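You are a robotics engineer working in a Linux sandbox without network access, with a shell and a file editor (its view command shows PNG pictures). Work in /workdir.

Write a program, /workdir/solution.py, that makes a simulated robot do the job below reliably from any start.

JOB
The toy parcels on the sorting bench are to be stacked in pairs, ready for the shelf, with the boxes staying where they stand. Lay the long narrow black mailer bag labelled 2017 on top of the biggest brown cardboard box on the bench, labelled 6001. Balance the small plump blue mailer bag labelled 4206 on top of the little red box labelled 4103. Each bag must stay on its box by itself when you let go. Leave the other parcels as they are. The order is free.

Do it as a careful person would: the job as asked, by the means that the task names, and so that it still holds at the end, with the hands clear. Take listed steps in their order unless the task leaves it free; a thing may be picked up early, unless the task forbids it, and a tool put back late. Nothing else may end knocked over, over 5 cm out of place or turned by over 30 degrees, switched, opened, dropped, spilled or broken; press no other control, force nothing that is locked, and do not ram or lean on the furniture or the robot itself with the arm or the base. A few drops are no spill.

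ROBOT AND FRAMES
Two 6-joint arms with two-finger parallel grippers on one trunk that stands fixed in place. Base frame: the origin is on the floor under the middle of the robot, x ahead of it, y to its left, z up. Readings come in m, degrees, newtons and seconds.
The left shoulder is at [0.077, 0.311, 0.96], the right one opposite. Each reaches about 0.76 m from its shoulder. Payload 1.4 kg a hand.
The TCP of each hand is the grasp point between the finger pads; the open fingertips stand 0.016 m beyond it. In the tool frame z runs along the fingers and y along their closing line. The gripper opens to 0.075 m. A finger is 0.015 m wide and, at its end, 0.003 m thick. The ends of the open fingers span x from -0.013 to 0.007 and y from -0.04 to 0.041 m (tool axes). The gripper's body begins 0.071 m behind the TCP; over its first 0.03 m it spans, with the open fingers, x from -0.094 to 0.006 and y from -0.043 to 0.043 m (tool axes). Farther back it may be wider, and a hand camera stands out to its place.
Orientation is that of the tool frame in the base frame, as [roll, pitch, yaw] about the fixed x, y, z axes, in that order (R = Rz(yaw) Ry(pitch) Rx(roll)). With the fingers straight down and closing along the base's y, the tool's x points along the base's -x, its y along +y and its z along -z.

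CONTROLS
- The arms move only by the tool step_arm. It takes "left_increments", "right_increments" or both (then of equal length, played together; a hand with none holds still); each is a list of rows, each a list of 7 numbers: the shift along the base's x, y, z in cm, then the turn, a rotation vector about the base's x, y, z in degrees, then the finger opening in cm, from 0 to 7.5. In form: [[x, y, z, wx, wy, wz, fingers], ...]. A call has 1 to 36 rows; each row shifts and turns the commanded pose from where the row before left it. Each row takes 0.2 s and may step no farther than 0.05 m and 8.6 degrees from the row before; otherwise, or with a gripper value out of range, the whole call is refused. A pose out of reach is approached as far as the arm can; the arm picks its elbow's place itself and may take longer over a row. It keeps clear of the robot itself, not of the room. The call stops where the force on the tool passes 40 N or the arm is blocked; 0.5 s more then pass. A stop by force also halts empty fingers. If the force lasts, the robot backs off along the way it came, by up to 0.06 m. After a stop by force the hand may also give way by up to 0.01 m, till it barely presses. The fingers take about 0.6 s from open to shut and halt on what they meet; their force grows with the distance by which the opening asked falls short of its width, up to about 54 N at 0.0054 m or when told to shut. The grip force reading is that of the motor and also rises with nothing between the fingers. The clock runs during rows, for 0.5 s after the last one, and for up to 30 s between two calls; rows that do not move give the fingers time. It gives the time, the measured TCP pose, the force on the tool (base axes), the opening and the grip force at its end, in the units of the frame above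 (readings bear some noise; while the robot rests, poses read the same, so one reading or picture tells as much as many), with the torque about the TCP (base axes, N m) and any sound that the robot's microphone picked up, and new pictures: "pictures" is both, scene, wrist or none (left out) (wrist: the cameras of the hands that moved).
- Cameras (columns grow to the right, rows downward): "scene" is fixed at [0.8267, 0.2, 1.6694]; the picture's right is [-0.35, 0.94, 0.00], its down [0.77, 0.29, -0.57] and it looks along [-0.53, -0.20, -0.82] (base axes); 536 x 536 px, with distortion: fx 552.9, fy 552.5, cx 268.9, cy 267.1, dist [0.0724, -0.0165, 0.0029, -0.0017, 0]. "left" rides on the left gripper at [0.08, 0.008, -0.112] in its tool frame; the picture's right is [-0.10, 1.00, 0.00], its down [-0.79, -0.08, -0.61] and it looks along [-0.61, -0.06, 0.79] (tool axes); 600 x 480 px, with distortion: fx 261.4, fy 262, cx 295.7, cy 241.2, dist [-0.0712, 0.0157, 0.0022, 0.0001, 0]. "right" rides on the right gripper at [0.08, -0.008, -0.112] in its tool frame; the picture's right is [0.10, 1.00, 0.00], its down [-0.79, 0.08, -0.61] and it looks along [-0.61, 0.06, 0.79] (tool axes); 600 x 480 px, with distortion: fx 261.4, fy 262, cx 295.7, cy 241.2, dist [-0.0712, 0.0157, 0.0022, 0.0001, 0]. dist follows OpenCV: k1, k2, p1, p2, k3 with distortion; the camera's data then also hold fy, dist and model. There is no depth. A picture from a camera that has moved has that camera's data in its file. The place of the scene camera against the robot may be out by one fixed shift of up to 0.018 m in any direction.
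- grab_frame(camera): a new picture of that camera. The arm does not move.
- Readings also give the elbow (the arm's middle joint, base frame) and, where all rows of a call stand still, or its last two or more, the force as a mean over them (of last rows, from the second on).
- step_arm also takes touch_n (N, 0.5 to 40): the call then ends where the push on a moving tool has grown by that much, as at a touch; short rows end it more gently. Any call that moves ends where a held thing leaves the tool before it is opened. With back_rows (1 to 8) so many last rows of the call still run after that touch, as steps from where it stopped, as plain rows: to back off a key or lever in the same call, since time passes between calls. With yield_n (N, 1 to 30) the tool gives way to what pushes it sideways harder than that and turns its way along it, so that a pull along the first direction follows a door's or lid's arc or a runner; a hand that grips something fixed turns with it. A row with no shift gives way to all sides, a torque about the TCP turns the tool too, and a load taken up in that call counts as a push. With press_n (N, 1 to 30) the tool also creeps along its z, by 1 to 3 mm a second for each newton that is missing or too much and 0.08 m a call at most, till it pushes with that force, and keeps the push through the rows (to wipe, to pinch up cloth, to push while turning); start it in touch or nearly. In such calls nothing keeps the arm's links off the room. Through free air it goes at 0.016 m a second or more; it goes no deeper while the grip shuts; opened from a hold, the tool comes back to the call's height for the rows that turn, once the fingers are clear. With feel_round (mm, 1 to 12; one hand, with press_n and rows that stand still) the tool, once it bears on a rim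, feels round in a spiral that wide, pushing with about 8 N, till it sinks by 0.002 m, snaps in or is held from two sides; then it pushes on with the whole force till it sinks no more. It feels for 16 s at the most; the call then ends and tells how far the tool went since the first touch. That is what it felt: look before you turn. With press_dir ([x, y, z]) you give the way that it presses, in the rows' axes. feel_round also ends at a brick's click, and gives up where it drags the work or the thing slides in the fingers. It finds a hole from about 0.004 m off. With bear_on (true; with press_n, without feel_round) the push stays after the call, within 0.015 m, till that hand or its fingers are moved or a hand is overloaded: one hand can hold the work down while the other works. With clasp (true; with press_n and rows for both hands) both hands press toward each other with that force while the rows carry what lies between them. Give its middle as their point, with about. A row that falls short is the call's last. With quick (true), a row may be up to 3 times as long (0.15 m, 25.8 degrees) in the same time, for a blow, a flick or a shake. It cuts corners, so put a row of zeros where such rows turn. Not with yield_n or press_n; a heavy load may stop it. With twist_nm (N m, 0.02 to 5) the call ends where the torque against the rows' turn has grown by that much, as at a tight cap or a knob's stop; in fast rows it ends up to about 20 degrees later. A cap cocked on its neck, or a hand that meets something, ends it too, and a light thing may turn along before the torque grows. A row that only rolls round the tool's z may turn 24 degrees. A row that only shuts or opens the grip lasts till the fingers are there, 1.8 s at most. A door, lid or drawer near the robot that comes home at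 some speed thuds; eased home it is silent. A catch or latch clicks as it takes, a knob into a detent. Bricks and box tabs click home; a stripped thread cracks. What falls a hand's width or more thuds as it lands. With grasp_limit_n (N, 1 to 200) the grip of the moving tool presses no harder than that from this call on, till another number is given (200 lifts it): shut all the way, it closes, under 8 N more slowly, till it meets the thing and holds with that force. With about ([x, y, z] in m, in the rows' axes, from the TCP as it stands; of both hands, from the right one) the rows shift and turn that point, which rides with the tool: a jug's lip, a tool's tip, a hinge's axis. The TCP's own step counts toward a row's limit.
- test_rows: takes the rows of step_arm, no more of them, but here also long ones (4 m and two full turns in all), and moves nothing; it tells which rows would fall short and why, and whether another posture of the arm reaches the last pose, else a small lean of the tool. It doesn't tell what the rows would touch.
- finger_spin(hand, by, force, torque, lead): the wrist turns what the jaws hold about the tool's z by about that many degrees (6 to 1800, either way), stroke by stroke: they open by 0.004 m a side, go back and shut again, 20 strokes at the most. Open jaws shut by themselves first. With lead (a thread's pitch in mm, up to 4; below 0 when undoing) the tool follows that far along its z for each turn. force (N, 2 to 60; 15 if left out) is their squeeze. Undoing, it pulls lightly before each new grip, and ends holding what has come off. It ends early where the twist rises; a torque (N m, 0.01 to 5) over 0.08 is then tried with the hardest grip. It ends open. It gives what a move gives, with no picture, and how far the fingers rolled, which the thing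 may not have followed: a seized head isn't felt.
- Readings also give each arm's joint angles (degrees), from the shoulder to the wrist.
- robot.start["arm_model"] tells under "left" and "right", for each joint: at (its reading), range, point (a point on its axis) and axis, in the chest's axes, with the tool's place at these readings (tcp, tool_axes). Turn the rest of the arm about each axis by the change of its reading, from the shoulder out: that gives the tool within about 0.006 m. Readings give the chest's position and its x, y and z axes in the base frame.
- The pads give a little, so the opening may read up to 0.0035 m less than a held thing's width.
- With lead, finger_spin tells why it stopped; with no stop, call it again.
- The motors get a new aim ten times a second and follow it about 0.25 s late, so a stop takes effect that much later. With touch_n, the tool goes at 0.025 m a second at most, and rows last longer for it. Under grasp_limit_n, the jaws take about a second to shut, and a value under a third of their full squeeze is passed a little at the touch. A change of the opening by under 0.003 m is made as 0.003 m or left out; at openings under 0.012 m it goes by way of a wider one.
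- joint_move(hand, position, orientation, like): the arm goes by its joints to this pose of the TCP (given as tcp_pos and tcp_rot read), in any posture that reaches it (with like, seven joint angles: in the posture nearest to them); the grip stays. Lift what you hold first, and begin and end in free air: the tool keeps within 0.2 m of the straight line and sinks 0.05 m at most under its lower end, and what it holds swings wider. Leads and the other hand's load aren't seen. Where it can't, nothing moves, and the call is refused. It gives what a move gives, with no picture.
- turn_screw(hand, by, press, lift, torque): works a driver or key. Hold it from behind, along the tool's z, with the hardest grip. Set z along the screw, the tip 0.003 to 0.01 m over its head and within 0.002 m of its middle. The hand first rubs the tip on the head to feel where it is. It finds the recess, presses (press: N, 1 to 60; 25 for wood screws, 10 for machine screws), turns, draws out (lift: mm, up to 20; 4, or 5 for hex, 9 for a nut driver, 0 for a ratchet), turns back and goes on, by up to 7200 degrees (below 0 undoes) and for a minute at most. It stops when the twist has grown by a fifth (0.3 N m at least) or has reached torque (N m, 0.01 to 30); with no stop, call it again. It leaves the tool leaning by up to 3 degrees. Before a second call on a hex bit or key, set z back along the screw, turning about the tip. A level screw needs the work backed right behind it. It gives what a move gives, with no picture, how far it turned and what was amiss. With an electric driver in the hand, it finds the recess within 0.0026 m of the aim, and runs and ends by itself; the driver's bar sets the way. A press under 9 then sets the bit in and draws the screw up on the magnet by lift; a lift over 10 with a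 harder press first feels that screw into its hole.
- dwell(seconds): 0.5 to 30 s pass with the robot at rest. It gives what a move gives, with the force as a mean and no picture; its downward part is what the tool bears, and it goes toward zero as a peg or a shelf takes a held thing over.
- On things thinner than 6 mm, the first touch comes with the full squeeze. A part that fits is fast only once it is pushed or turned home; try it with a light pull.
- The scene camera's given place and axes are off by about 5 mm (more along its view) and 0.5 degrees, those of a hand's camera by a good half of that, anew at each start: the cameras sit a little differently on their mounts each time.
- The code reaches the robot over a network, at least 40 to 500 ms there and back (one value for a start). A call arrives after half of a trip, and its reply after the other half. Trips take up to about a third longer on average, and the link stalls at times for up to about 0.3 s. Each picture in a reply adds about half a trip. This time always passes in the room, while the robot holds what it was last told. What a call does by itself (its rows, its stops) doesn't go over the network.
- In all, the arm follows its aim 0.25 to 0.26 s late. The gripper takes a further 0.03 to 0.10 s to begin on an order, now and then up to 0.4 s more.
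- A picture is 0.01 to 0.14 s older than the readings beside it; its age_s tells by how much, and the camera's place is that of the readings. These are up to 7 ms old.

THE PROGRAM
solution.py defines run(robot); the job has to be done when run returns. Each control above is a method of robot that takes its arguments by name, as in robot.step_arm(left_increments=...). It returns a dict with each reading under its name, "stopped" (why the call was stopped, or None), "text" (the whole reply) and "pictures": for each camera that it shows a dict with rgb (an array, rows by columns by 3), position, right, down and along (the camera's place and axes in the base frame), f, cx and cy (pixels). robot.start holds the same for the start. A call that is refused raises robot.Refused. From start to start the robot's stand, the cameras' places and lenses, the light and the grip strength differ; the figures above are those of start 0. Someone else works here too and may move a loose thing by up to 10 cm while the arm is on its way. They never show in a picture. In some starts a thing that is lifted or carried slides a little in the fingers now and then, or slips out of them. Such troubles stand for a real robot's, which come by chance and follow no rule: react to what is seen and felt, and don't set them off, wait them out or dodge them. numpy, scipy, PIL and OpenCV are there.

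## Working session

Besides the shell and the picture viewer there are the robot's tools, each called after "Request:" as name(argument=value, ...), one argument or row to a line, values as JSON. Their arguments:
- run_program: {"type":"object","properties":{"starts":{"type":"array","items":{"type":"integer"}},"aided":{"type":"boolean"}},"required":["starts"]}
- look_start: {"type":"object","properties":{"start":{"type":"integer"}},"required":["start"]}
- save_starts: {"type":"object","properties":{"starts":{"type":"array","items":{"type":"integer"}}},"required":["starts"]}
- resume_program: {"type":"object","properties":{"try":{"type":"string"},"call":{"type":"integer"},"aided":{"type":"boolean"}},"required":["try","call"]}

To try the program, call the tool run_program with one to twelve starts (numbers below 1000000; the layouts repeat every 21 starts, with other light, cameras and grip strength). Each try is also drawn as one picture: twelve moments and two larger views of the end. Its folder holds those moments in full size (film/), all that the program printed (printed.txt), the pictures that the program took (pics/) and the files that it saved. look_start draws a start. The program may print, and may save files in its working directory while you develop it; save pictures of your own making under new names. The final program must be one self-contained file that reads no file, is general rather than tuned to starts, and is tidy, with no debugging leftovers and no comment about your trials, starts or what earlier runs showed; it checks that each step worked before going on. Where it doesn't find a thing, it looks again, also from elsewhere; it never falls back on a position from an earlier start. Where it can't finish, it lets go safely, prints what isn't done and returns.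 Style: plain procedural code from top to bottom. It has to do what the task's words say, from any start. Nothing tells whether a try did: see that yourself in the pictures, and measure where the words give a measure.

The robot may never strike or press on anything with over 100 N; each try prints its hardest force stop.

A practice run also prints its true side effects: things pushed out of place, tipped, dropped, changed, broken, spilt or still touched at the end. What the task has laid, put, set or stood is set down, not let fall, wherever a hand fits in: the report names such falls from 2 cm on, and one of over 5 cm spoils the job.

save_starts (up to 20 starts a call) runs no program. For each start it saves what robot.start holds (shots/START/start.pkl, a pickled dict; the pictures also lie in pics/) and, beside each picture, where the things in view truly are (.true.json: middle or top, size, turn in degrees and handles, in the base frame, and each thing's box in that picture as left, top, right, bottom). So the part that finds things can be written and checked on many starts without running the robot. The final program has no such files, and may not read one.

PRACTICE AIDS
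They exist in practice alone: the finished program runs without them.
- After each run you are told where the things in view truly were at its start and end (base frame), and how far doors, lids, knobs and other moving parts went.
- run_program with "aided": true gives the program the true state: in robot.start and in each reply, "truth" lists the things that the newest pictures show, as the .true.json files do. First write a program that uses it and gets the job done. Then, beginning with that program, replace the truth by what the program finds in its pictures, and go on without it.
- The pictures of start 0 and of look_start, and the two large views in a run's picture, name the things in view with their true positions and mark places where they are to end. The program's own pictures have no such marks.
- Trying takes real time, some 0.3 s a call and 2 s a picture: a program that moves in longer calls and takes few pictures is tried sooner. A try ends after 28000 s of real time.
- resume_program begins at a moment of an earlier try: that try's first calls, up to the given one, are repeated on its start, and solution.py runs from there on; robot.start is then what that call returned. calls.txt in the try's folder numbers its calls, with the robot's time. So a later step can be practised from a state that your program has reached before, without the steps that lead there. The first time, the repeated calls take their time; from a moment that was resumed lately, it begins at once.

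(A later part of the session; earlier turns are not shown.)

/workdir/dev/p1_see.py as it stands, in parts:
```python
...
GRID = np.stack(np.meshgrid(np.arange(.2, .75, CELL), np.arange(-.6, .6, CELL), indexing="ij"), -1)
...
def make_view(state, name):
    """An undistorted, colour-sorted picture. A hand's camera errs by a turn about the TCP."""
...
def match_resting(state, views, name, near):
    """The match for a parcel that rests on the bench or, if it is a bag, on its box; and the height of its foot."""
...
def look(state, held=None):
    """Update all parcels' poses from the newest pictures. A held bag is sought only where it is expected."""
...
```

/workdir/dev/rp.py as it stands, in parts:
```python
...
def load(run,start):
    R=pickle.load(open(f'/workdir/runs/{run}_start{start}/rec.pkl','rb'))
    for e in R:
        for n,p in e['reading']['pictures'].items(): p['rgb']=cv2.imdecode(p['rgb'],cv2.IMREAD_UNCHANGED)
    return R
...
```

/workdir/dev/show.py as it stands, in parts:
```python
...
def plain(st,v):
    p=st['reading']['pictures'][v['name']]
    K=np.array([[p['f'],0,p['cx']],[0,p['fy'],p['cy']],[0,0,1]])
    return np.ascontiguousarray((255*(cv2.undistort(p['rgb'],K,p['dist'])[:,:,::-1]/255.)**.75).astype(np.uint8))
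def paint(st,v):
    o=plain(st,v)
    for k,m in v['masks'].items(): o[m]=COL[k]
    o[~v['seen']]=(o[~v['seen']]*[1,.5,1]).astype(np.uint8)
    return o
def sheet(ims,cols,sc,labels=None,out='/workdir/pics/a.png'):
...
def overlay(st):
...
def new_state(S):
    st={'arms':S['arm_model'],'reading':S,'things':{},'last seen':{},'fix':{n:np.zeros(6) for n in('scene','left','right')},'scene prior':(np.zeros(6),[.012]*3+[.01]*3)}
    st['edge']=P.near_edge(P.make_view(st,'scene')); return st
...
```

```bash
cd /workdir/dev; cat p2_act.py; cat tail.py
```

```text
# ---------------------------------------------------------------- planning

def hand_rot(heading, lean=0, side=0):
    """Fingers down and closing across heading; their tips lean (degrees) ahead and to the left."""
    ahead = np.array([np.cos(heading), np.sin(heading), 0])
    left = np.cross(UP, ahead)
    return turn(ahead * np.radians(side)) @ turn(-left * np.radians(lean)) @ np.c_[-ahead, left, -UP]


def heading_of(rot):
    return np.arctan2(-rot[0, 1], rot[1, 1])


def steered(state, hand, rot):
    """The orientation to command so that the hand truly takes rot, by the error that its camera has shown."""
    return turn(-state["fix"][hand][3:]) @ rot


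def way_out(rot):
    """The step, per metre of height, that takes the fingers off a bag without pushing it sideways."""
    left = np.cross(UP, np.cross(rot[:, 1], UP))
    return UP - left * rot[2, 1] / (left @ left)


def reachable(state, hand, pos, rot):
    """Whether the arm reaches a pose with a few degrees to spare at every joint."""
    model = state["arms"][hand]
    low, high = np.array(model["range"], float).T
    spare = np.minimum(3, (high - low) / 2) - 1e-6
    angles = np.array(model["at"], float)
    for _ in range(15):
        points, axes, tcp, tool = arm_chain(state, hand, angles)
        error = np.r_[pos - tcp, .2 * turn_of(rot @ tool.T)]
        if np.linalg.norm(error) < 1e-3:
            return bool(np.all((angles >= low + spare) & (angles <= high - spare)))
        jacobian = np.c_[np.cross(axes, tcp - points), .2 * axes].T
        step = np.degrees(jacobian.T @ np.linalg.solve(jacobian @ jacobian.T + 1e-4 * np.eye(6), error))
        angles += step * min(1, 30 / np.abs(step).max())
    return False


def intrusion(state, bag, pos, rot):
    """How deep the open hand at this pose would reach into the parcels around a bag."""
    points = pos + np.concatenate([(part + part[:, None]).reshape(-1, 3) / 2 for part in hand_parts(OPEN / 100)]) @ rot.T
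    depths = [np.minimum(.008 - beyond(name, pose, points), pose[2] + HEIGHT[name] + .008 - points[:, 2]).max()
              for name, pose in state["things"].items()
              if name != bag and pose[2] + HEIGHT[name] > state["things"][bag][2] + .02]
    return max([0, *depths])


def grip_point(bag, pose, rot):
    """Where the TCP has to be for the fingertips to straddle the middle of a bag."""
    return pose[:3] + UP * GRIP_HEIGHT[bag] - .014 * rot[:, 2] * [1, 1, 0]


def box_top(state, bag):
    return state["things"][BOX_OF[bag]] + [0, 0, HEIGHT[BOX_OF[bag]], 0]


def plan_setting(state, bag, hand, heading, lean, side):
    """Cost and hand orientation for setting a bag, gripped in this way, on its box (None if out of reach)."""
    top = box_top(state, bag)
    lengthwise, square = ((top[3] - heading + step / 2) % step - step / 2 for step in (np.pi, np.pi / 2))
    swings = (lengthwise, 0), (square, 15), (0, 25)
    options = {(round(swing, 3), more): cost + 10 * abs(swing) + 3 * more
               for (swing, cost), more in itertools.product(swings[::-1], (0, 5, 10))}
    for (swing, more), cost in sorted(options.items(), key=lambda option: option[1]):
        rot = hand_rot(heading + swing, lean + more, side)
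        highest = grip_point(bag, top, rot) + way_out(rot) * (RISE + .01)
        if reachable(state, hand, highest, steered(state, hand, rot)):
            return cost, rot
    return None


def plan_grip(state, bag):
    """The most upright way to grip a bag that keeps clear of its neighbours and also reaches the top of its box."""
    pose, top = state["things"][bag], box_top(state, bag)
    options = []
    for flip, lean, side in itertools.product((0, np.pi), range(0, 40, 5), range(-25, 30, 5)):
        heading = pose[3] + flip
        rot = hand_rot(heading, lean, side)
        facing_away = np.array([np.cos(heading), np.sin(heading)]) @ (top - pose)[:2] < -.05
        cost = lean + SIDE_COST[bag] * abs(side) + 10 * facing_away
        cost += 5000 * intrusion(state, bag, grip_point(bag, pose, rot), rot)
        for hand in HANDS:
            swing = np.linalg.norm(turn_of(hand_rot(heading) @ hand_rot(heading_of(tool_pose(state, hand)[1])).T))
            options.append((cost + 4 * swing + 60 * (hand != HAND_FOR[bag]), hand, heading, lean, side))
    best = None
    for cost, hand, heading, lean, side in sorted(options):
        if cost >= (best["cost"] if best else 200):
            break
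        rot = hand_rot(heading, lean, side)
        pos = grip_point(bag, pose, rot)
        lifted = pos + UP * (max(top[2] - pose[2], 0) + CARRY[bag])
        if all(reachable(state, hand, point, steered(state, hand, rot)) for point in (lifted, pos)):
            setting = plan_setting(state, bag, hand, heading, lean, side)
            if setting and (best is None or cost + setting[0] < best["cost"]):
                best = {"cost": cost + setting[0], "hand": hand, "angles": (heading, lean, side), "pos": pos, "rot": rot}
    return best


# ---------------------------------------------------------------- moving

def holding(state, hand):
    return state["reading"][hand + "_opening"] > .005 and state["reading"][hand + "_finger_force"] > .7


def move(robot, state, hand, pos=None, rot=None, grip=None, pace=.03, wait=0, loaded=False, **options):
    """Move the commanded pose in a straight line, pace metres a row. Tells whether it got to the end."""
    pos = state["aim"][hand][0] if pos is None else np.array(pos, float)
    rot = state["aim"][hand][1] if rot is None else rot
    grip = state["grip"][hand] = state["grip"][hand] if grip is None else grip
    for _ in range(5):
        from_pos, from_rot = state["aim"][hand]
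        shift, swing = pos - from_pos, turn_of(rot @ from_rot.T)
        count = int(np.clip(np.ceil(max(np.linalg.norm(shift) / pace, np.linalg.norm(swing) / .12)), 1, 36 - wait))
        rows = [(np.r_[100 * shift, np.degrees(swing)] / count).tolist() + [grip]] * count + [[0] * 6 + [grip]] * wait
        reading = state["reading"] = robot.step_arm(**{hand + "_increments": rows}, **options)
        short = re.search(r"out of reach.*?row (\d+)", reading["text"])
        done = min(int(short[1]) / count, 1) if short else 1
        state["aim"][hand] = from_pos + done * shift, turn(done * swing) @ from_rot
        if reading["stopped"]:
            state["aim"][hand] = tool_pose(state, hand)
        LOG(state, hand, pos)
        # A soft bag that gives way in the grip is reported as having left it, so the grip force decides.
        if "left the tool" not in (reading["stopped"] or "") or (loaded and not holding(state, hand)):
            break
    return done == 1 and not reading["stopped"] and (not loaded or holding(state, hand))


def glide(robot, state, hand, pos, **options):
    """Move on so that the measured TCP, which trails the commanded one, arrives at pos."""
    lag = state["aim"][hand][0] - tool_pose(state, hand)[0]
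    return move(robot, state, hand, pos + np.clip(lag, -.012, .012), **options)


def travel(robot, state, hand, pos, rot, **options):
    """Take an empty hand to a pose, passing above the parcels."""
    here = tool_pose(state, hand)[0]
    if here[2] < TRAVEL_Z - .015 and np.linalg.norm((pos - here)[:2]) > .08:
        move(robot, state, hand, np.r_[here[:2], TRAVEL_Z])
    return move(robot, state, hand, pos, rot, OPEN, **options)


def park(robot, state, hand):
    if np.linalg.norm(tool_pose(state, hand)[0] - PARK[hand]) > .04:
        travel(robot, state, hand, PARK[hand], hand_rot(0))


def look_from_above(robot, state, hand, point, heading):
    """Look down on a point through the open fingers, the hand tilted outward no more than its reach demands."""
    park(robot, state, HANDS[hand == "left"])
    outward = (point - state["arms"][hand]["point"][0]) * [1, 1, 0]
    for height, tilt in itertools.product((.15, .12), range(0, 45, 5)):
        rot = turn(np.cross(outward, UP) / np.linalg.norm(outward) * np.radians(tilt)) @ hand_rot(heading)
        pos = point + rot[:, 2] * height / rot[2, 2] - .02 * np.array([np.cos(heading), np.sin(heading), 0])
        if reachable(state, hand, pos, rot):
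            break
    travel(robot, state, hand, pos, rot, wait=1, pictures="both")
    look(state)


# ---------------------------------------------------------------- the job

def off_centre(state, bag):
    """How far a bag lies from the middle of its box's top; infinite unless it is seen to rest there."""
    if bag not in state["things"] or BOX_OF[bag] not in state["things"]:
        return np.inf
    offset = state["things"][bag] - box_top(state, bag)
    return np.linalg.norm(offset[:2]) if abs(offset[2]) < .018 else np.inf


def stacked(state, bag, limits):
    return bag in state["set down"] and off_centre(state, bag) < limits[bag]


def find(robot, state, bag):
    """Make sure that a bag and its box are known, if need be by looking along the bench with the hands' cameras."""
    spots = sorted(itertools.product((.43, .55), (.3, .1, -.1, -.3)),
                   key=lambda spot: spot[0] + abs(spot[1] - PARK[HAND_FOR[bag]][1]) / 4)
    for x, y in spots:
        if bag in state["things"] and BOX_OF[bag] in state["things"]:
            break
        state["last seen"].pop(bag, None)
        look_from_above(robot, state, HANDS[y < 0], np.array([x, y, BENCH_Z + .07]), 0)
    return bag in state["things"] and BOX_OF[bag] in state["things"]


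def shifted(state, name, before):
    """How far a parcel has gone from its pose before; infinite if it is no longer seen."""
    return np.linalg.norm((state["things"][name] - before)[:3]) if name in state["things"] else np.inf


def approach(robot, state, bag, close):
    """Come to just above a bag, until a look from there shows it where the look before did. Returns the grip."""
    checked = False
    for _ in range(8):
        way = find(robot, state, bag) and not stacked(state, bag, CENTRED) and plan_grip(state, bag)
        if not way:
            return None
        hand, before = way["hand"], state["things"][bag]
        tcp, rot = tool_pose(state, hand)
        close = close and np.linalg.norm((tcp - way["pos"])[:2]) < .15
        if checked and close and np.linalg.norm(turn_of(rot @ way["rot"].T)) < .4:
            return way
        if close:
            above = way["pos"] + way_out(way["rot"]) * HOVER[bag]
            move(robot, state, hand, above, steered(state, hand, way["rot"]), OPEN, .02, 1, pictures="both")
            look(state)
        else:
            look_from_above(robot, state, hand, way["pos"], way["angles"][0])
        checked, close = close and shifted(state, bag, before) < .012, shifted(state, bag, before) < .03
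    return None


def tighten(robot, state, hand):
    """Close the fingers a little at a time until they press firmly on a soft bag. Tells whether they feel it."""
    while state["reading"][hand + "_finger_force"] < FIRM and state["grip"][hand] - .4 > NARROWEST:
        move(robot, state, hand, grip=state["grip"][hand] - .4, wait=2)
    return holding(state, hand)


def hangs_on(robot, state, bag, hand):
    """Whether new pictures show a bag up at the raised fingertips, not resting below them."""
    move(robot, state, hand, pictures="both")
    views = [make_view(state, name) for name in state["reading"]["pictures"]]
    tcp = tool_pose(state, hand)[0]
    hanging = match_views(state, views, bag, tcp[2] - .035, tcp)[:, distance_from(tcp) < .06].max()
    resting = match_resting(state, views, bag, tcp)[0][:, distance_from(tcp) < .12].max()
    NOTE("   hang", round(hanging, 2), round(resting, 2))
    return hanging > max(resting, .2)


def pinch(robot, state, bag, way, width):
    """Lower the open fingers over a bag and, if it is still between them, close them to width. Tells whether it was."""
    hand, before = way["hand"], state["things"][bag]
    move(robot, state, hand, way["pos"] + way_out(way["rot"]) * (HOVER[bag] - .02), steered(state, hand, way["rot"]), pace=.012)
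    glide(robot, state, hand, way["pos"], pace=.012, wait=1, pictures="both")
    look(state)
    error = tool_pose(state, hand)[0] - way["pos"]
    if shifted(state, bag, before) > .03 or np.linalg.norm(error[:2]) > .025 or error[2] > .035:
        return False
    for opening in (5.5, 4):
        move(robot, state, hand, grip=opening)
    move(robot, state, hand, grip=width, wait=2)
    return True


def let_go(robot, state, bag, hand):
    """Open the fingers by stages and draw them up off a bag. If it snags on one, lower it again and work it loose."""
    (pos, rot), upright = tool_pose(state, hand), state["aim"][hand][1]
    first, second, third = np.maximum(RELEASE[bag], state["grip"][hand]).tolist()
    move(robot, state, hand, grip=(state["grip"][hand] + first) / 2)
    move(robot, state, hand, grip=first, wait=2)
    move(robot, state, hand, pos + way_out(rot) * .025, grip=second, pace=.006)
    for _ in range(8):
        glide(robot, state, hand, pos + way_out(rot) * RISE, rot=upright, grip=third, pace=.01)
        if not hangs_on(robot, state, bag, hand):
            break
        glide(robot, state, hand, pos + way_out(rot) * .015, pace=.012)
        for twist, opening in ((.35, OPEN), (-.35, first), (.35, OPEN), (0, third)):
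            move(robot, state, hand, rot=turn(UP * twist) @ upright, grip=opening)


def look_at_load(state, bag, way, rot):
    """See in the newest pictures where the parcels are and how far the held bag has slid in the fingers."""
    tcp = tool_pose(state, way["hand"])[0]
    usual = -grip_point(bag, np.zeros(4), rot) - UP * SAG[bag]
    state["things"][bag] = np.r_[tcp + usual + way["slid"], heading_of(rot)]
    look(state, held=bag)
    seen = state["things"][bag][:3] - tcp - usual
    way["slid"] = seen - np.clip(seen, -PLAY[bag], PLAY[bag])
    NOTE("   slid", seen * 1000)


def carry(robot, state, bag, way, pos, rot):
    """Take a lifted bag to pos and look from there. Tells whether it is still in the hand."""
    hand = way["hand"]
    glide(robot, state, hand, pos, rot=steered(state, hand, rot), pace=.02, wait=1, loaded=True, pictures="both")
    if not (holding(state, hand) or hangs_on(robot, state, bag, hand)):
        return False
    look_at_load(state, bag, way, rot)
    tighten(robot, state, hand)
    return True


def lower(robot, state, bag, way, target, rot):
    """Lower a held bag on to its box. Tells whether it got there and the box is still seen under it."""
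    hand, box = way["hand"], BOX_OF[bag]
    before = state["things"][box]
    if move(robot, state, hand, target + UP * .012, pace=.01, loaded=True):
        glide(robot, state, hand, target, pace=.005, loaded=True)
    move(robot, state, hand, pictures="both")
    look_at_load(state, bag, way, rot)
    return tool_pose(state, hand)[0][2] < target[2] + .02 and shifted(state, box, before) < .012


def deliver(robot, state, bag, way):
    """Lift a gripped bag, carry it over its box and set it down there, or failing that where it was taken.
    Tells how it ended: "placed", "put back" or "lost"."""
    hand, box, rot, taken = way["hand"], BOX_OF[bag], way["rot"], tool_pose(state, way["hand"])[0]
    pos = aside = np.r_[taken[:2], max(BENCH_Z + HEIGHT[box] + GRIP_HEIGHT[bag] + CARRY[bag], taken[2] + .035)]
    way["slid"] = np.zeros(3)
    move(robot, state, hand, taken + UP * .035, pace=.008, wait=1, loaded=True)
    if not tighten(robot, state, hand):
        return "put back"
    for _ in range(10):
        if not carry(robot, state, bag, way, pos, rot):
            return "lost"
        setting = box in state["things"] and plan_setting(state, bag, hand, *way["angles"])
        if not setting:
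            if pos is aside:
                break
            pos, rot = aside, way["rot"]
            continue
        rot = setting[1]
        target = grip_point(bag, box_top(state, bag), rot) + UP * SAG[bag] - way["slid"]
        over_box = pos is not aside and np.linalg.norm((target - tool_pose(state, hand)[0])[:2]) < PLAY[bag]
        pos = target + UP * (CARRY[bag] - SAG[bag])
        if over_box:
            if lower(robot, state, bag, way, target, rot):
                return "placed"
            move(robot, state, hand, pos, pace=.01, loaded=True)
            pos, rot = aside, way["rot"]
    if not carry(robot, state, bag, way, aside, way["rot"]):
        return "lost"
    glide(robot, state, hand, taken + UP * (SAG[bag] - way["slid"][2]), pace=.01, loaded=True)
    return "put back"


def stack(robot, state, bag):
    """One go at taking a bag and setting it on its box, ending with a look at what came of it."""
    for stage, width in enumerate(GRIP_WIDTHS[bag], 1):
        way = approach(robot, state, bag, close=stage > 1)
        if way is None:
            return
        hand, outcome = way["hand"], "put back"
        state["set down"].discard(bag)
        NOTE("   way", way["hand"], np.round([np.degrees(way["angles"][0]), *way["angles"][1:], way["cost"]]))
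        pinched = pinch(robot, state, bag, way, width)
        if pinched and stage == len(GRIP_WIDTHS[bag]) and tighten(robot, state, hand):
            outcome = deliver(robot, state, bag, way)
            NOTE("   outcome", outcome)
        left_at, rot = tool_pose(state, hand)
        if outcome != "lost":
            let_go(robot, state, bag, hand)
        if not pinched:
            break
    if outcome == "placed":
        state["set down"].add(bag)
        state["things"][bag][2] = box_top(state, bag)[2]
    else:
        state["things"].pop(bag, None)
        left_at[2] = BENCH_Z + .06
    look_from_above(robot, state, hand, left_at - UP * .02, heading_of(rot))


def run(robot):
    state = {"reading": robot.start, "arms": robot.start["arm_model"], "grip": dict.fromkeys(HANDS, OPEN),
             "fix": dict.fromkeys(("scene", *HANDS), np.zeros(6)), "scene prior": (np.zeros(6), [.012] * 3 + [.01] * 3),
             "things": {}, "last seen": {}, "set down": set()}
    state["aim"] = {hand: tool_pose(state, hand) for hand in HANDS}
    state["edge"] = near_edge(make_view(state, "scene"))
    look(state)
    for _ in range(2):
        for bag in BOX_OF:
            for attempt in range(4):
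                if not stacked(state, bag, CENTRED if attempt < 3 else STEADY):
                    stack(robot, state, bag)
        for hand in HANDS:
            park(robot, state, hand)
        state["reading"] = robot.step_arm(**{hand + "_increments": [[0] * 6 + [OPEN]] * 5 for hand in HANDS},
                                          pictures="both")
        look(state)
        if all(stacked(state, bag, STEADY) for bag in BOX_OF):
            break
    for bag, box in BOX_OF.items():
        if stacked(state, bag, STEADY):
            print(f"The {TITLE[bag]} lies on the {TITLE[box]}, {off_centre(state, bag) * 100:.1f} cm from its middle.")
        else:
            print(f"Not done: the {TITLE[bag]} does not lie on the {TITLE[box]}.")


import pickle
REC = []
np.set_printoptions(precision=3, suppress=True, linewidth=200)
def NOTE(*a):
    print(*a, file=open('log.txt', 'a'))
def LOG(state, hand, pos):
    r = state['reading']; p, R = tool_pose(state, hand)
    note = [l[:150] for l in r['text'].split('\n') if 'out of reach' in l or 'sound' in l or 'heard' in l]
    NOTE(f"  {hand[0]} t={r['clock']} p={p} e={np.round((p-pos)*1000)} Fz={r[hand+'_wrist_force'][2]} o={r[hand+'_opening']} gf={r[hand+'_finger_force']} {(r['stopped'] or '')[:60]} {note or ''}")
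_look = look
def look(state, held=None):
    import copy
    before = copy.deepcopy({k: state[k] for k in ('things', 'last seen', 'edge', 'fix', 'scene prior')})
    _look(state, held)
    NOTE(f"LOOK{len(REC)} {held or ''} " + ' | '.join(f"{n} {'/'.join('%.2f' % x for x in state['score'].get(n, []))} {np.round(p[:3]*1000).astype(int).tolist()} {np.degrees(p[3])%180:.0f}".replace(', ', ',') for n, p in state['things'].items()),
         {v['name'][0]: np.degrees(f[3:]).round().tolist() for v, f in zip(state['views'], state['used']) if v['name'] != 'scene'})
    r = {k: v for k, v in state['reading'].items() if k != 'text'}
    r['pictures'] = {n: {**p, 'rgb': cv2.imencode('.png', p['rgb'])[1]} for n, p in r['pictures'].items()}
    REC.append({'reading': r, 'before': before, 'held': held, 'arms': state['arms']})
_run = run
def run(robot):
    try:
        _run(robot)
    finally:
        pickle.dump(REC, open('rec.pkl', 'wb'))
```

```bash
cd /workdir/dev; cat replay.py rp.py scan.py brief.py; diff <(sed -n 1,400p ../runs/015_start20/solution.py) p1_see.py | head -150
```

```text
import sys,glob,pickle,numpy as np,rp,show as S,p1_see as P,cv2
from multiprocessing import Pool
cv2.setNumThreads(1)
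def one(d):
    run,s=d.split('/')[-1].split('_start'); R=rp.load(run,s)
    st=S.new_state({**R[0]['reading'],'arm_model':R[0]['arms']}); out=[]; last=None
    for k,e in enumerate(R):
        st['reading']=e['reading']; B=e['before']['things']
        for bag in {e['held'],last}-{None}:
            st['things'].pop(bag,None)
            if bag in B: st['things'][bag]=B[bag].copy()
        P.look(st,e['held']); last=e['held']
        out.append((e['held'],{n:p.copy() for n,p in st['things'].items()},dict(st['score']),[np.degrees(f[3:]) for v,f in zip(st['views'],st['used']) if v['name']!='scene']))
    return run+'/'+s,st['edge'],out
if __name__=='__main__':
    D=sorted(sum([glob.glob(f'/workdir/runs/{r}_start*') for r in sys.argv[1:]],[]))
    A=Pool(2).map(one,D,1); pickle.dump(A,open('/tmp/replay.pkl','wb'))
    for name,edge,out in A:
        ev=[];prev={};lh=None
        for k,(held,T,sc,fx) in enumerate(out):
            for n in ('brown','red','blue','black'):
                if n not in T: ev.append(f'{k}:{n}-MISS')
                elif n in prev and n not in(held,lh) and np.linalg.norm((T[n]-prev[n])[:3])>.018: ev.append(f'{k}:{n}{((T[n]-prev[n])[:3]*1000).round().astype(int).tolist()}'.replace(' ',''))
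            if np.abs(fx).max()>7: ev.append(f'{k}:fix{np.abs(fx).max():.0f}')
            prev.update(T); lh=held
        print(name,f'{edge:.3f}',' '.join(ev)[:200])
import sys,pickle,glob,cv2,numpy as np,copy
sys.path.insert(0,'/workdir/dev')
import p1_see as P, show as S
def load(run,start):
    R=pickle.load(open(f'/workdir/runs/{run}_start{start}/rec.pkl','rb'))
    for e in R:
        for n,p in e['reading']['pictures'].items(): p['rgb']=cv2.imdecode(p['rgb'],cv2.IMREAD_UNCHANGED)
    return R
def state_of(e):
    st=copy.deepcopy(e['before']); st['reading']=e['reading']; st['arms']=e['arms']; return st
def txt(st):
    return ' | '.join(f"{n} {'/'.join('%.2f' % x for x in st['score'].get(n, []))} {np.round(p[:3]*1000).astype(int).tolist()} {np.degrees(p[3])%180:.0f}".replace(', ', ',') for n, p in st['things'].items())
if __name__=='__main__':
    run,start=sys.argv[1:3]; R=load(run,start); ims=[];lab=[]
    for k in map(int,sys.argv[3:]):
        st=state_of(R[k]); P.look(st,R[k]['held']); print(k,txt(st))
        o=S.overlay(st); ims+=o; lab+=[f"{k} {v['name']} t={R[k]['reading']['clock']}" for v in st['views']]
    S.sheet(ims,2 if len(ims)<=4 else 4 if len(ims)>6 else 2,1 if len(ims)<=4 else .75,lab)
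import sys,re,glob,numpy as np
for d in sorted(sum([glob.glob(f'/workdir/runs/{r}_start*') for r in sys.argv[1:]],[]),key=lambda d:(d.split('_start')[0],int(d.split('start')[-1]))):
    L=open(d+'/log.txt').read().split('\n'); ev=[]; prev={}; hang=[]; hand=''
    for l in L:
        if l.startswith('LOOK'):
            k=l.split()[0][4:]; held=l.split(' ')[1]
            cur={m[0]:(m[1],np.array(list(map(int,m[2].split(','))))) for m in re.findall(r'(\w+) (\S*) \[(-?\d+,-?\d+,-?\d+)\]',l)}
            for n in ('brown','red','blue','black'):
                if n not in cur: ev.append(f'{k}:{n}-MISS')
                elif n in prev and n!=held and n!=lastheld and np.linalg.norm(cur[n][1]-prev[n][1])>22: ev.append(f'{k}:{n}{(cur[n][1]-prev[n][1]).tolist()}'.replace(' ',''))
            prev.update(cur); lastheld=held
        elif l.startswith('   hang'):
            a,b=map(float,l.split()[1:]); hang.append(a-max(b,.2))
            if a>max(b,.2): ev.append(f'HANG{a:.2f}/{b:.2f}')
        elif l.startswith('   outcome') and 'placed' not in l: ev.append(l.strip()[8:].upper())
        elif 'force' in l and 'stopped' in l: ev.append('FORCE')
        elif 'blocked' in l: ev.append('BLOCKED')
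    ways=sum(l.startswith('   way') for l in L)
    print(d.split('/')[-1].replace('_start','/'),'w',ways,f"h{max([h for h in hang if h<=0]):.2f}" if hang else '',' '.join(ev)[:330])
import sys,re,glob
def brief(d,full=False):
    out=[]
    L=open(d+'/log.txt').read().split('\n')
    last=''
    for i,l in enumerate(L):
        m=re.match(r'  (\w) t=([\d.]+) p=\[(.*?)\] .* Fz=(\S+) o=(\S+) gf=(\S+) (.*)',l)
        if m:
            last=f"{m[1]} t{float(m[2]):.0f} {[int(round(float(x)*1000)) for x in m[3].split()]} o{float(m[5])*1000:.0f} g{m[6]}".replace(', ',',')
            if 'left the tool' in m[7] and float(m[6])<.8: out.append('   LOST '+last)
            elif 'reach' in m[7]: out.append('   REACH '+last)
            elif m[7].strip() and 'left the tool' not in m[7]: out.append('   STOP '+last+m[7][:100])
        elif l.startswith('LOOK'):
            parts=l.split(' {')[0]
            k=parts.split()[0]
            seg={p.split()[0]:p for p in re.sub(r'^LOOK\d+ (blue|black)? ','',parts).split(' | ') if p.strip()}
            keep=[('blue','red'),('black','brown')][last.startswith('l')] if last and not full else ('blue','red','black','brown')
            out.append(f"{k[4:]} {last} :: "+' | '.join(seg.get(n,n+' MISSING') for n in keep))
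        elif l.strip().startswith('slid'): out[-1]+=' s'+str([int(round(float(x))) for x in re.findall(r'-?[\d.]+',l)]).replace(' ','')
        elif l.strip().startswith(('hang','outcome')): out[-1]+=' /'+l.strip()
        elif l.strip(): out.append(l)
    return '\n'.join(out)
if __name__=='__main__':
    for s in sys.argv[2:]:
        print('==',s); print(brief(f'/workdir/runs/{sys.argv[1]}_start{s}'))
196a197,214
> def distance_from(point):
>     return np.linalg.norm(GRID - point[:2], axis=2)
> 
> 
> def on_grid(view, masks, level):
>     """Masks as they fall on the grid at a height. A hand's camera counts only near the hand."""
>     pixels = project(view, np.dstack([GRID, np.full(GRID.shape[:2], level)])).astype(np.float32)
>     usable = distance_from(view["pivot"]) < .36 if view["name"] in HANDS else 1
>     return [cv2.remap(mask.astype(np.float32), pixels, None, cv2.INTER_LINEAR) * usable for mask in masks]
> 
> 
> def near_edge(view):
>     """The x at which the bench begins. Dark things before it are the floor or the robot's stand, not bags."""
>     bench = on_grid(view, [view["masks"]["bench"]], BENCH_Z)[0] > .5
>     _, labels, stats, _ = cv2.connectedComponentsWithStats(bench.astype(np.uint8))
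>     return GRID[labels == 1 + stats[1:, cv2.CC_STAT_AREA].argmax(), 0].min()
> 
> 
199,204c217
<     level = foot + HEIGHT[name] / 2
<     pixels = project(view, np.dstack([GRID, np.full(GRID.shape[:2], level)])).astype(np.float32)
<     usable = np.ones(GRID.shape[:2], np.float32)
<     if view["name"] in HANDS:
<         usable *= np.linalg.norm(GRID - view["pivot"][:2], axis=2) < .36
<     masks = view["masks"]
---
>     level, masks = foot + HEIGHT[name] / 2, view["masks"]
206,207c219
<     own, bare, floor = (usable * cv2.remap(mask.astype(np.float32), pixels, None, cv2.INTER_LINEAR)
<                         for mask in (masks[name], support, masks["floor"]))
---
>     own, bare, floor = on_grid(view, (masks[name], support, masks["floor"]), level)
244,245c256,258
<     if name in state["home"]:
<         match[:, np.linalg.norm(GRID - state["home"][name], axis=2) > .16] = -1
---
>     match[:, GRID[..., 0] < state["edge"]] = -1
>     if name in state["last seen"]:
>         match[:, distance_from(state["last seen"][name]) > .22] = -1
249c262
<         cell = np.unravel_index(np.linalg.norm(GRID - known[:2], axis=2).argmin(), foot.shape)
---
>         cell = np.unravel_index(distance_from(known).argmin(), foot.shape)
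306c319
< def fit(state, views, things, priors, margin):
---
> def fit(views, fixes, cameras, things, priors, margin):
309d321
<     fixes = [state["fix"][view["name"]] for view in views]
317,318d328
<     cameras = [(np.zeros(6), [.0005] * 3 + [.07] * 3) if view["name"] in HANDS else state["scene prior"]
<                for view in views]
335,337c345,347
<     state["marks"] = [(v, names[n], p) for v, n, p, _, _ in marks]
<     return (result.cost, dict(zip(names, best[:split].reshape(-1, 4))),
<             dict(zip([view["name"] for view in views], best[split:].reshape(-1, 6))))
---
>     MARKS[:] = [(v, names[n], p) for v, n, p, _, _ in marks]
>     return result.cost, dict(zip(names, best[:split].reshape(-1, 4))), list(best[split:].reshape(-1, 6))
> MARKS = []
358,359c368
<         if name not in BOX_OF:
<             state["home"].setdefault(name, pose[:2])
---
>         state["last seen"][name] = pose
364a374,376
>     fixes = [state["fix"][view["name"]] for view in views]
>     cameras = [(.6 * fix, [.0005] * 3 + [.03 if held else .06] * 3) if view["name"] in HANDS else state["scene prior"]
>                for view, fix in zip(views, fixes)]
366c378
<         fits = [(*fit(state, views, *guess, margin), guess[1]) for guess in guesses]
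---
>         fits = [(*fit(views, fixes, cameras, *guess, margin), guess[1]) for guess in guesses]
368d379
<         state["fix"].update(fixes)
370c381,382
<     if len(views) > 1 and held is None:
---
>     if held is None:
>         state["fix"].update(zip(state["reading"]["pictures"], fixes))
372,400c384
<     state["views"] = views
< 
< 
< # ---------------------------------------------------------------- planning
< 
< def hand_rot(heading, lean=0, side=0):
<     """Fingers down and closing across heading; their tips lean (degrees) ahead and to the left."""
<     ahead = np.array([np.cos(heading), np.sin(heading), 0])
<     left = np.cross(UP, ahead)
<     return turn(ahead * np.radians(side)) @ turn(-left * np.radians(lean)) @ np.c_[-ahead, left, -UP]
< 
< 
< def heading_of(rot):
<     return np.arctan2(-rot[0, 1], rot[1, 1])
< 
< 
< def steered(state, hand, rot):
<     """The orientation to command so that the hand truly takes rot, by the error that its camera has shown."""
<     return turn(-state["fix"][hand][3:]) @ rot
< 
< 
< def way_out(rot):
<     """The step, per metre of height, that takes the fingers off a bag without pushing it sideways."""
<     left = np.cross(UP, np.cross(rot[:, 1], UP))
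<     return UP - left * rot[2, 1] / (left @ left)
< 
< 
< def reachable(state, hand, pos, rot):
<     """Whether the arm reaches a pose with a few degrees to spare at every joint."""
---
>     state["views"], state["marks"], state["used"] = views, MARKS[:], fixes
```

```bash
cd /workdir/dev; cat show.py; cat > one.py <<'E'
import sys,numpy as np,rp,show as S,p1_see as P,cv2
run,s=sys.argv[1:3]; ks=list(map(int,sys.argv[3:])); R=rp.load(run,s)
st=S.new_state({**R[0]['reading'],'arm_model':R[0]['arms']}); last=None; ims=[];lab=[]
for k,e in enumerate(R):
    if k>max(ks): break
    st['reading']=e['reading']; B=e['before']['things']
    for bag in {e['held'],last}-{None}:
        st['things'].pop(bag,None)
        if bag in B: st['things'][bag]=B[bag].copy()
    P.look(st,e['held']); last=e['held']
    print(k,e['held'] or '',rp.txt(st),[np.degrees(f[3:]).round().tolist() for v,f in zip(st['views'],st['used']) if v['name']!='scene'])
    if k in ks:
        ims+=S.overlay(st); lab+=[f"{k} {v['name']}" for v in st['views']]
S.sheet(ims,2 if len(ims)<=4 else 4 if len(ims)>6 else 3,1 if len(ims)<=4 else .75,lab)
E
python3 one.py 012 18 0 10; python3 brief.py 012 18
```

```text
import pickle,json,cv2,numpy as np,sys
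sys.path.insert(0,'/workdir/dev')
import p1_see as P
COL={'blue':(255,80,0),'red':(0,0,255),'brown':(0,170,255),'black':(0,255,0),'bench':(255,255,255),'floor':(90,60,60)}
def plain(st,v):
    p=st['reading']['pictures'][v['name']]
    K=np.array([[p['f'],0,p['cx']],[0,p['fy'],p['cy']],[0,0,1]])
    return np.ascontiguousarray((255*(cv2.undistort(p['rgb'],K,p['dist'])[:,:,::-1]/255.)**.75).astype(np.uint8))
def paint(st,v):
    o=plain(st,v)
    for k,m in v['masks'].items(): o[m]=COL[k]
    o[~v['seen']]=(o[~v['seen']]*[1,.5,1]).astype(np.uint8)
    return o
def sheet(ims,cols,sc,labels=None,out='/workdir/pics/a.png'):
    T=[]
    for i,im in enumerate(ims):
        if im.shape[1]==600: im=im[::-1,::-1]
        k=480*sc/im.shape[0]
        im=cv2.resize(im,None,fx=k,fy=k,interpolation=cv2.INTER_AREA)
        W=int(600*sc) if any(j.shape[1]==600 for j in ims) else int(480*sc)
        t=np.zeros((int(480*sc),W,3),np.uint8); im=im[:t.shape[0],:W]; t[:im.shape[0],:im.shape[1]]=im
        if labels: cv2.putText(t,str(labels[i]),(4,14),0,.5,(0,255,255),1)
        T.append(t)
    while len(T)%cols: T.append(T[0]*0)
    cv2.imwrite(out,np.vstack([np.hstack(T[i:i+cols]) for i in range(0,len(T),cols)]))
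def shot(s): return pickle.load(open(f'/workdir/shots/{s}/start.pkl','rb'))
def rec(s,run='005'): return pickle.load(open(f'/workdir/runs/{run}_start{s}/rec.pkl','rb'))
def overlay(st):
    out=[]
    for v,view in enumerate(st['views']):
        im=plain(st,view); c=P.corrected(view,st['used'][v])
        for n,p in st['things'].items():
            cv2.polylines(im,[np.clip(P.hull_of(P.project(c,P.corners(n,p))),-5000,5000).round().astype(np.int32)],True,(255,0,255),1)
        for vv,n,Q in st['marks']:
            if vv==v:
                for p in Q: cv2.circle(im,tuple(p.round().astype(int).tolist()),1,(0,255,0),-1)
        out.append(im)
    return out
def new_state(S):
    st={'arms':S['arm_model'],'reading':S,'things':{},'last seen':{},'fix':{n:np.zeros(6) for n in('scene','left','right')},'scene prior':(np.zeros(6),[.012]*3+[.01]*3)}
    st['edge']=P.near_edge(P.make_view(st,'scene')); return st
LAY={'black':(0.416,0.276),'brown':(0.42,0.08),'red':(0.40,-0.11),'blue':(0.41,-0.27)}
def true_xy(s):
    T=json.load(open(f'/workdir/shots/{s}/pics/000_scene.true.json'))['things']
    b=[t for t in T if abs(t['size'][2]-.095)<.001][0]['centre']
    return {n:np.array(p)+np.array(b[:2])-LAY['brown'] for n,p in LAY.items()}
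def truth_of(r,prev):
    out=dict(prev)
    for t in r['truth']:
        c=np.array(t['centre'])
        if t['name']=='mailer bag':
            if 'size' in t: n={.05:'black',.081:'blue'}.get(t['size'][2])
            else:
                k=np.array(t['corners']); n='black' if np.linalg.norm(k[0]-k[2])>.19 else 'blue'
        else: n={.095:'brown',.042:'red'}.get(t['size'][2]) if 'size' in t else None
        if n: out[n]=np.r_[c[:2],t['foot_top_z'][0] if 'size' in t else c[2]-{'blue':.034,'black':.016}[n]]
    return out
def line(st,T):
    np.set_printoptions(precision=0,suppress=True,linewidth=200)
    o=[]
    for n in ('brown','red','blue','black'):
        p=st['things'].get(n); sc='/'.join(f'{x:.2f}' for x in st['score'].get(n,[]))
        o.append(f"{n} {sc} "+('MISSING' if p is None else f"{((p[:3]-T[n])*1000).round().astype(int).tolist()} {(np.degrees(p[3])+45)%90-45:.0f}".replace(', ',',')))
    return ' | '.join(o)
0  brown 1.29 [473,31,777] 1 | red 1.33 [455,-161,777] 1 | blue 0.98 [467,-321,777] 91 [[2.0, -1.0, -1.0], [0.0, 0.0, 0.0]]
1  brown 0.37/0.36 [471,38,777] 2 | red 1.05/1.05 [453,-155,776] 1 | blue 1.20/1.20 [466,-316,775] 91 [[2.0, -3.0, -1.0]]
2  brown 0.26/0.23 [470,40,777] 1 | red 0.53/0.52 [452,-153,777] 1 | blue 1.14/1.13 [464,-315,776] 91 [[2.0, -2.0, -1.0]]
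3  brown 0.11/0.10 [474,38,780] 179 | red 0.09/0.08 [455,-152,780] 2 | blue 0.68/0.67 [459,-317,781] 93 [[2.0, -1.0, -0.0]]
4 blue brown 0.25/0.23 [471,39,779] 1 | red 0.08/0.07 [454,-154,779] 1 | blue  [467,-316,849] 94 [[1.0, -1.0, -1.0]]
5 blue brown 0.27/0.27 [472,36,778] 1 | red 0.41/0.38 [455,-155,778] 0 | blue  [455,-156,854] 97 [[2.0, -1.0, -1.0]]
6 blue brown 0.21/0.21 [473,34,778] 1 | red 0.24/0.21 [455,-157,778] 1 | blue  [456,-155,817] 96 [[2.0, -1.0, -1.0]]
7  brown 0.59/0.59 [473,35,779] 1 | red 0.20/0.17 [455,-156,779] 1 | blue 1.19/1.19 [458,-156,819] 97 [[2.0, -1.0, -0.0]]
8  brown 0.65/0.65 [473,26,780] 1 | red 0.24/0.21 [457,-161,780] 180 | blue 0.76/0.76 [460,-161,820] 96 | black 0.45 [472,227,779] 1 [[0.0, 1.0, -1.0]]
9  brown 0.64/0.63 [475,28,781] 0 | red 0.27/0.26 [458,-161,781] 0 | blue 0.75/0.75 [460,-162,822] 96 | black 0.47/0.45 [468,230,781] 3 [[1.0, 0.0, -1.0]]
10  brown 0.63/0.60 [475,28,780] 1 | red 0.26/0.25 [458,-161,780] 0 | blue 0.76/0.76 [460,-163,822] 96 | black 0.89/0.33 [460,30,875] 60 [[1.0, 1.0, 0.0]]
== 18
0  :: blue 0.98 [467,-320,778] 91 | red 1.33 [456,-160,778] 1 | black 0.30 [476,206,778] 171 | brown 1.29 [473,32,778] 1
1 r t5 [465,-338,963] o75 g0.1 :: blue 1.19/1.19 [467,-317,775] 91 | red 1.04/1.04 [455,-156,775] 1
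2 r t8 [466,-316,890] o75 g0.0 :: blue 1.14/1.13 [464,-315,776] 91 | red 0.54/0.53 [453,-154,777] 1
   way right [91.  0.  0. 15.]
3 r t13 [463,-315,817] o75 g0.2 :: blue 0.69/0.68 [458,-317,780] 93 | red 0.09/0.09 [454,-153,780] 2
4 r t23 [466,-315,890] o26 g5.6 :: blue  [467,-316,849] 93 | red 0.07/0.06 [453,-155,779] 2 s[0,-1,-4]
5 r t27 [454,-156,899] o26 g5.0 :: blue  [455,-156,854] 97 | red 0.41/0.40 [455,-155,779] 0 s[1,0,-8]
6 r t32 [456,-154,859] o26 g4.8 :: blue  [457,-155,817] 96 | red 0.23/0.19 [456,-157,778] 1 s[1,-1,-5]
7 r t40 [447,-178,983] o75 g0.1 :: blue 1.20/1.20 [458,-156,819] 96 | red 0.21/0.17 [455,-156,779] 1
8 l t48 [448,220,942] o75 g0.1 :: black 0.64/0.64 [473,224,779] 179 | brown 0.60/0.58 [472,25,781] 1
9 l t51 [469,222,857] o75 g0.0 :: black 0.47/0.45 [469,229,781] 2 | brown 0.64/0.63 [475,28,781] 180
   way left [362.  15.   0.  16.]
10 l t55 [471,228,808] o75 g0.1 :: black 0.45/0.33 [465,230,783] 6 | brown 0.63/0.60 [475,31,780] 0
   REACH l t63 [476,221,805] o29 g1.7
11 l t69 [453,234,845] o75 g0.0 :: black 0.41/-0.07 [469,261,778] 138 | brown 0.67/0.65 [476,29,781] 0
12 l t73 [438,284,917] o75 g0.1 :: black 0.40/0.36 [470,262,781] 140 | brown 0.48/0.48 [478,28,781] 180
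13 l t76 [453,276,839] o75 g0.1 :: black 0.45/0.42 [469,265,784] 144 | brown 0.55/0.55 [476,26,783] 1
   way left [324.  20.   0.  27.]
14 l t81 [461,271,801] o75 g0.0 :: black 0.42/0.29 [476,256,789] 141 | brown 0.57/0.57 [476,27,781] 1
15 l t96 [484,263,956] o18 g4.7 :: black  [503,244,928] 147 | brown 1.03/1.03 [478,30,784] 1 s[16,-17,2]
16 l t101 [474,31,959] o18 g4.3 :: black  [490,25,929] 2 | brown 0.45/0.45 [480,29,780] 1 s[11,-7,0]
17 l t106 [476,30,913] o18 g4.4 :: black  [500,21,894] 1 | brown 0.47/0.46 [475,26,777] 4 s[20,-9,12]
18 l t115 [414,57,1041] o75 g0.1 :: black 0.66/0.41 [501,35,873] 15 | brown 0.53/0.52 [476,30,781] 1
19 l t119 [262,441,1014] o75 g0.0 :: black 0.22/0.22 [495,36,873] 16 | brown 0.44/0.32 [478,29,781] 180
```

View /workdir/pics/a.png

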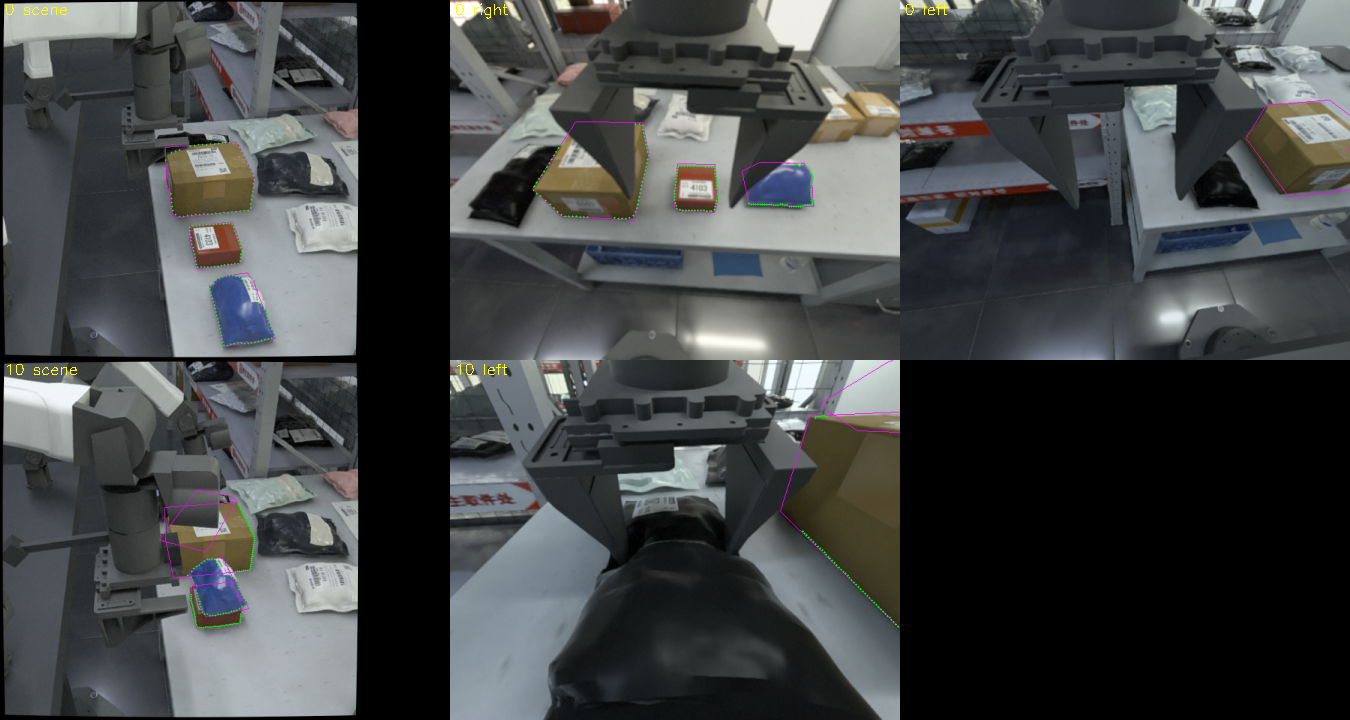

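```bash
cd /workdir/dev; cat > two.py <<'E'
import sys,numpy as np,rp,show as S,p1_see as P,cv2
run,s,K,name=sys.argv[1:5]; K=int(K); R=rp.load(run,s)
st=S.new_state({**R[0]['reading'],'arm_model':R[0]['arms']}); last=None
for k,e in enumerate(R[:K+1]):
    st['reading']=e['reading']; B=e['before']['things']
    for bag in {e['held'],last}-{None}:
        st['things'].pop(bag,None)
        if bag in B: st['things'][bag]=B[bag].copy()
    if k==K: break
    P.look(st,e['held']); last=e['held']
if K==0: P.look(st); st['things'].pop(name,None)
views=[P.make_view(st,n) for n in st['reading']['pictures']]
near=st['things'].get(name,P.GRID.mean((0,1)))
for v in views:
    m,f=P.match_resting(st,[v],name,near); k,i,j=np.unravel_index(m.argmax(),m.shape)
    print(v['name'],v['pos'].round(3),m.max().round(2),P.GRID[i,j],f[i,j],k*15)
m,f=P.match_resting(st,views,name,near); k,i,j=np.unravel_index(m.argmax(),m.shape); print('all',m.max().round(2),P.GRID[i,j],f[i,j],k*15, 'edge',st['edge'])
S.sheet([S.plain(st,v) for v in views]+[S.paint(st,v) for v in views],len(views),.75)
E
python3 two.py 012 18 10 black; cp ../pics/a.png ../pics/b.png;  python3 two.py 012 21 13 black;  python3 two.py 012 18 0 black
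```

```text
scene [ 0.296 -0.726  1.392] 0.02 [0.605 0.58 ] 0.78 90
left [0.362 0.233 0.891] 1.0 [0.465 0.03 ] 0.875 0
all 0.89 [0.46 0.03] 0.875 60 edge 0.3300000000000001
scene [ 0.542 -0.648  1.391] 0.33 [ 0.235 -0.295] 0.78 90
left [0.323 0.268 0.901] 0.99 [0.415 0.085] 0.875 30
all 0.73 [0.415 0.085] 0.875 15 edge 0.2900000000000001
scene [ 0.296 -0.726  1.392] 0.1 [0.425 0.215] 0.78 0
right [ 0.22  -0.155  1.123] 0.17 [0.42 0.07] 0.875 150
left [0.201 0.445 1.12 ] 0.24 [0.48  0.245] 0.78 0
all 0.38 [0.47 0.23] 0.78 0 edge 0.3300000000000001
```

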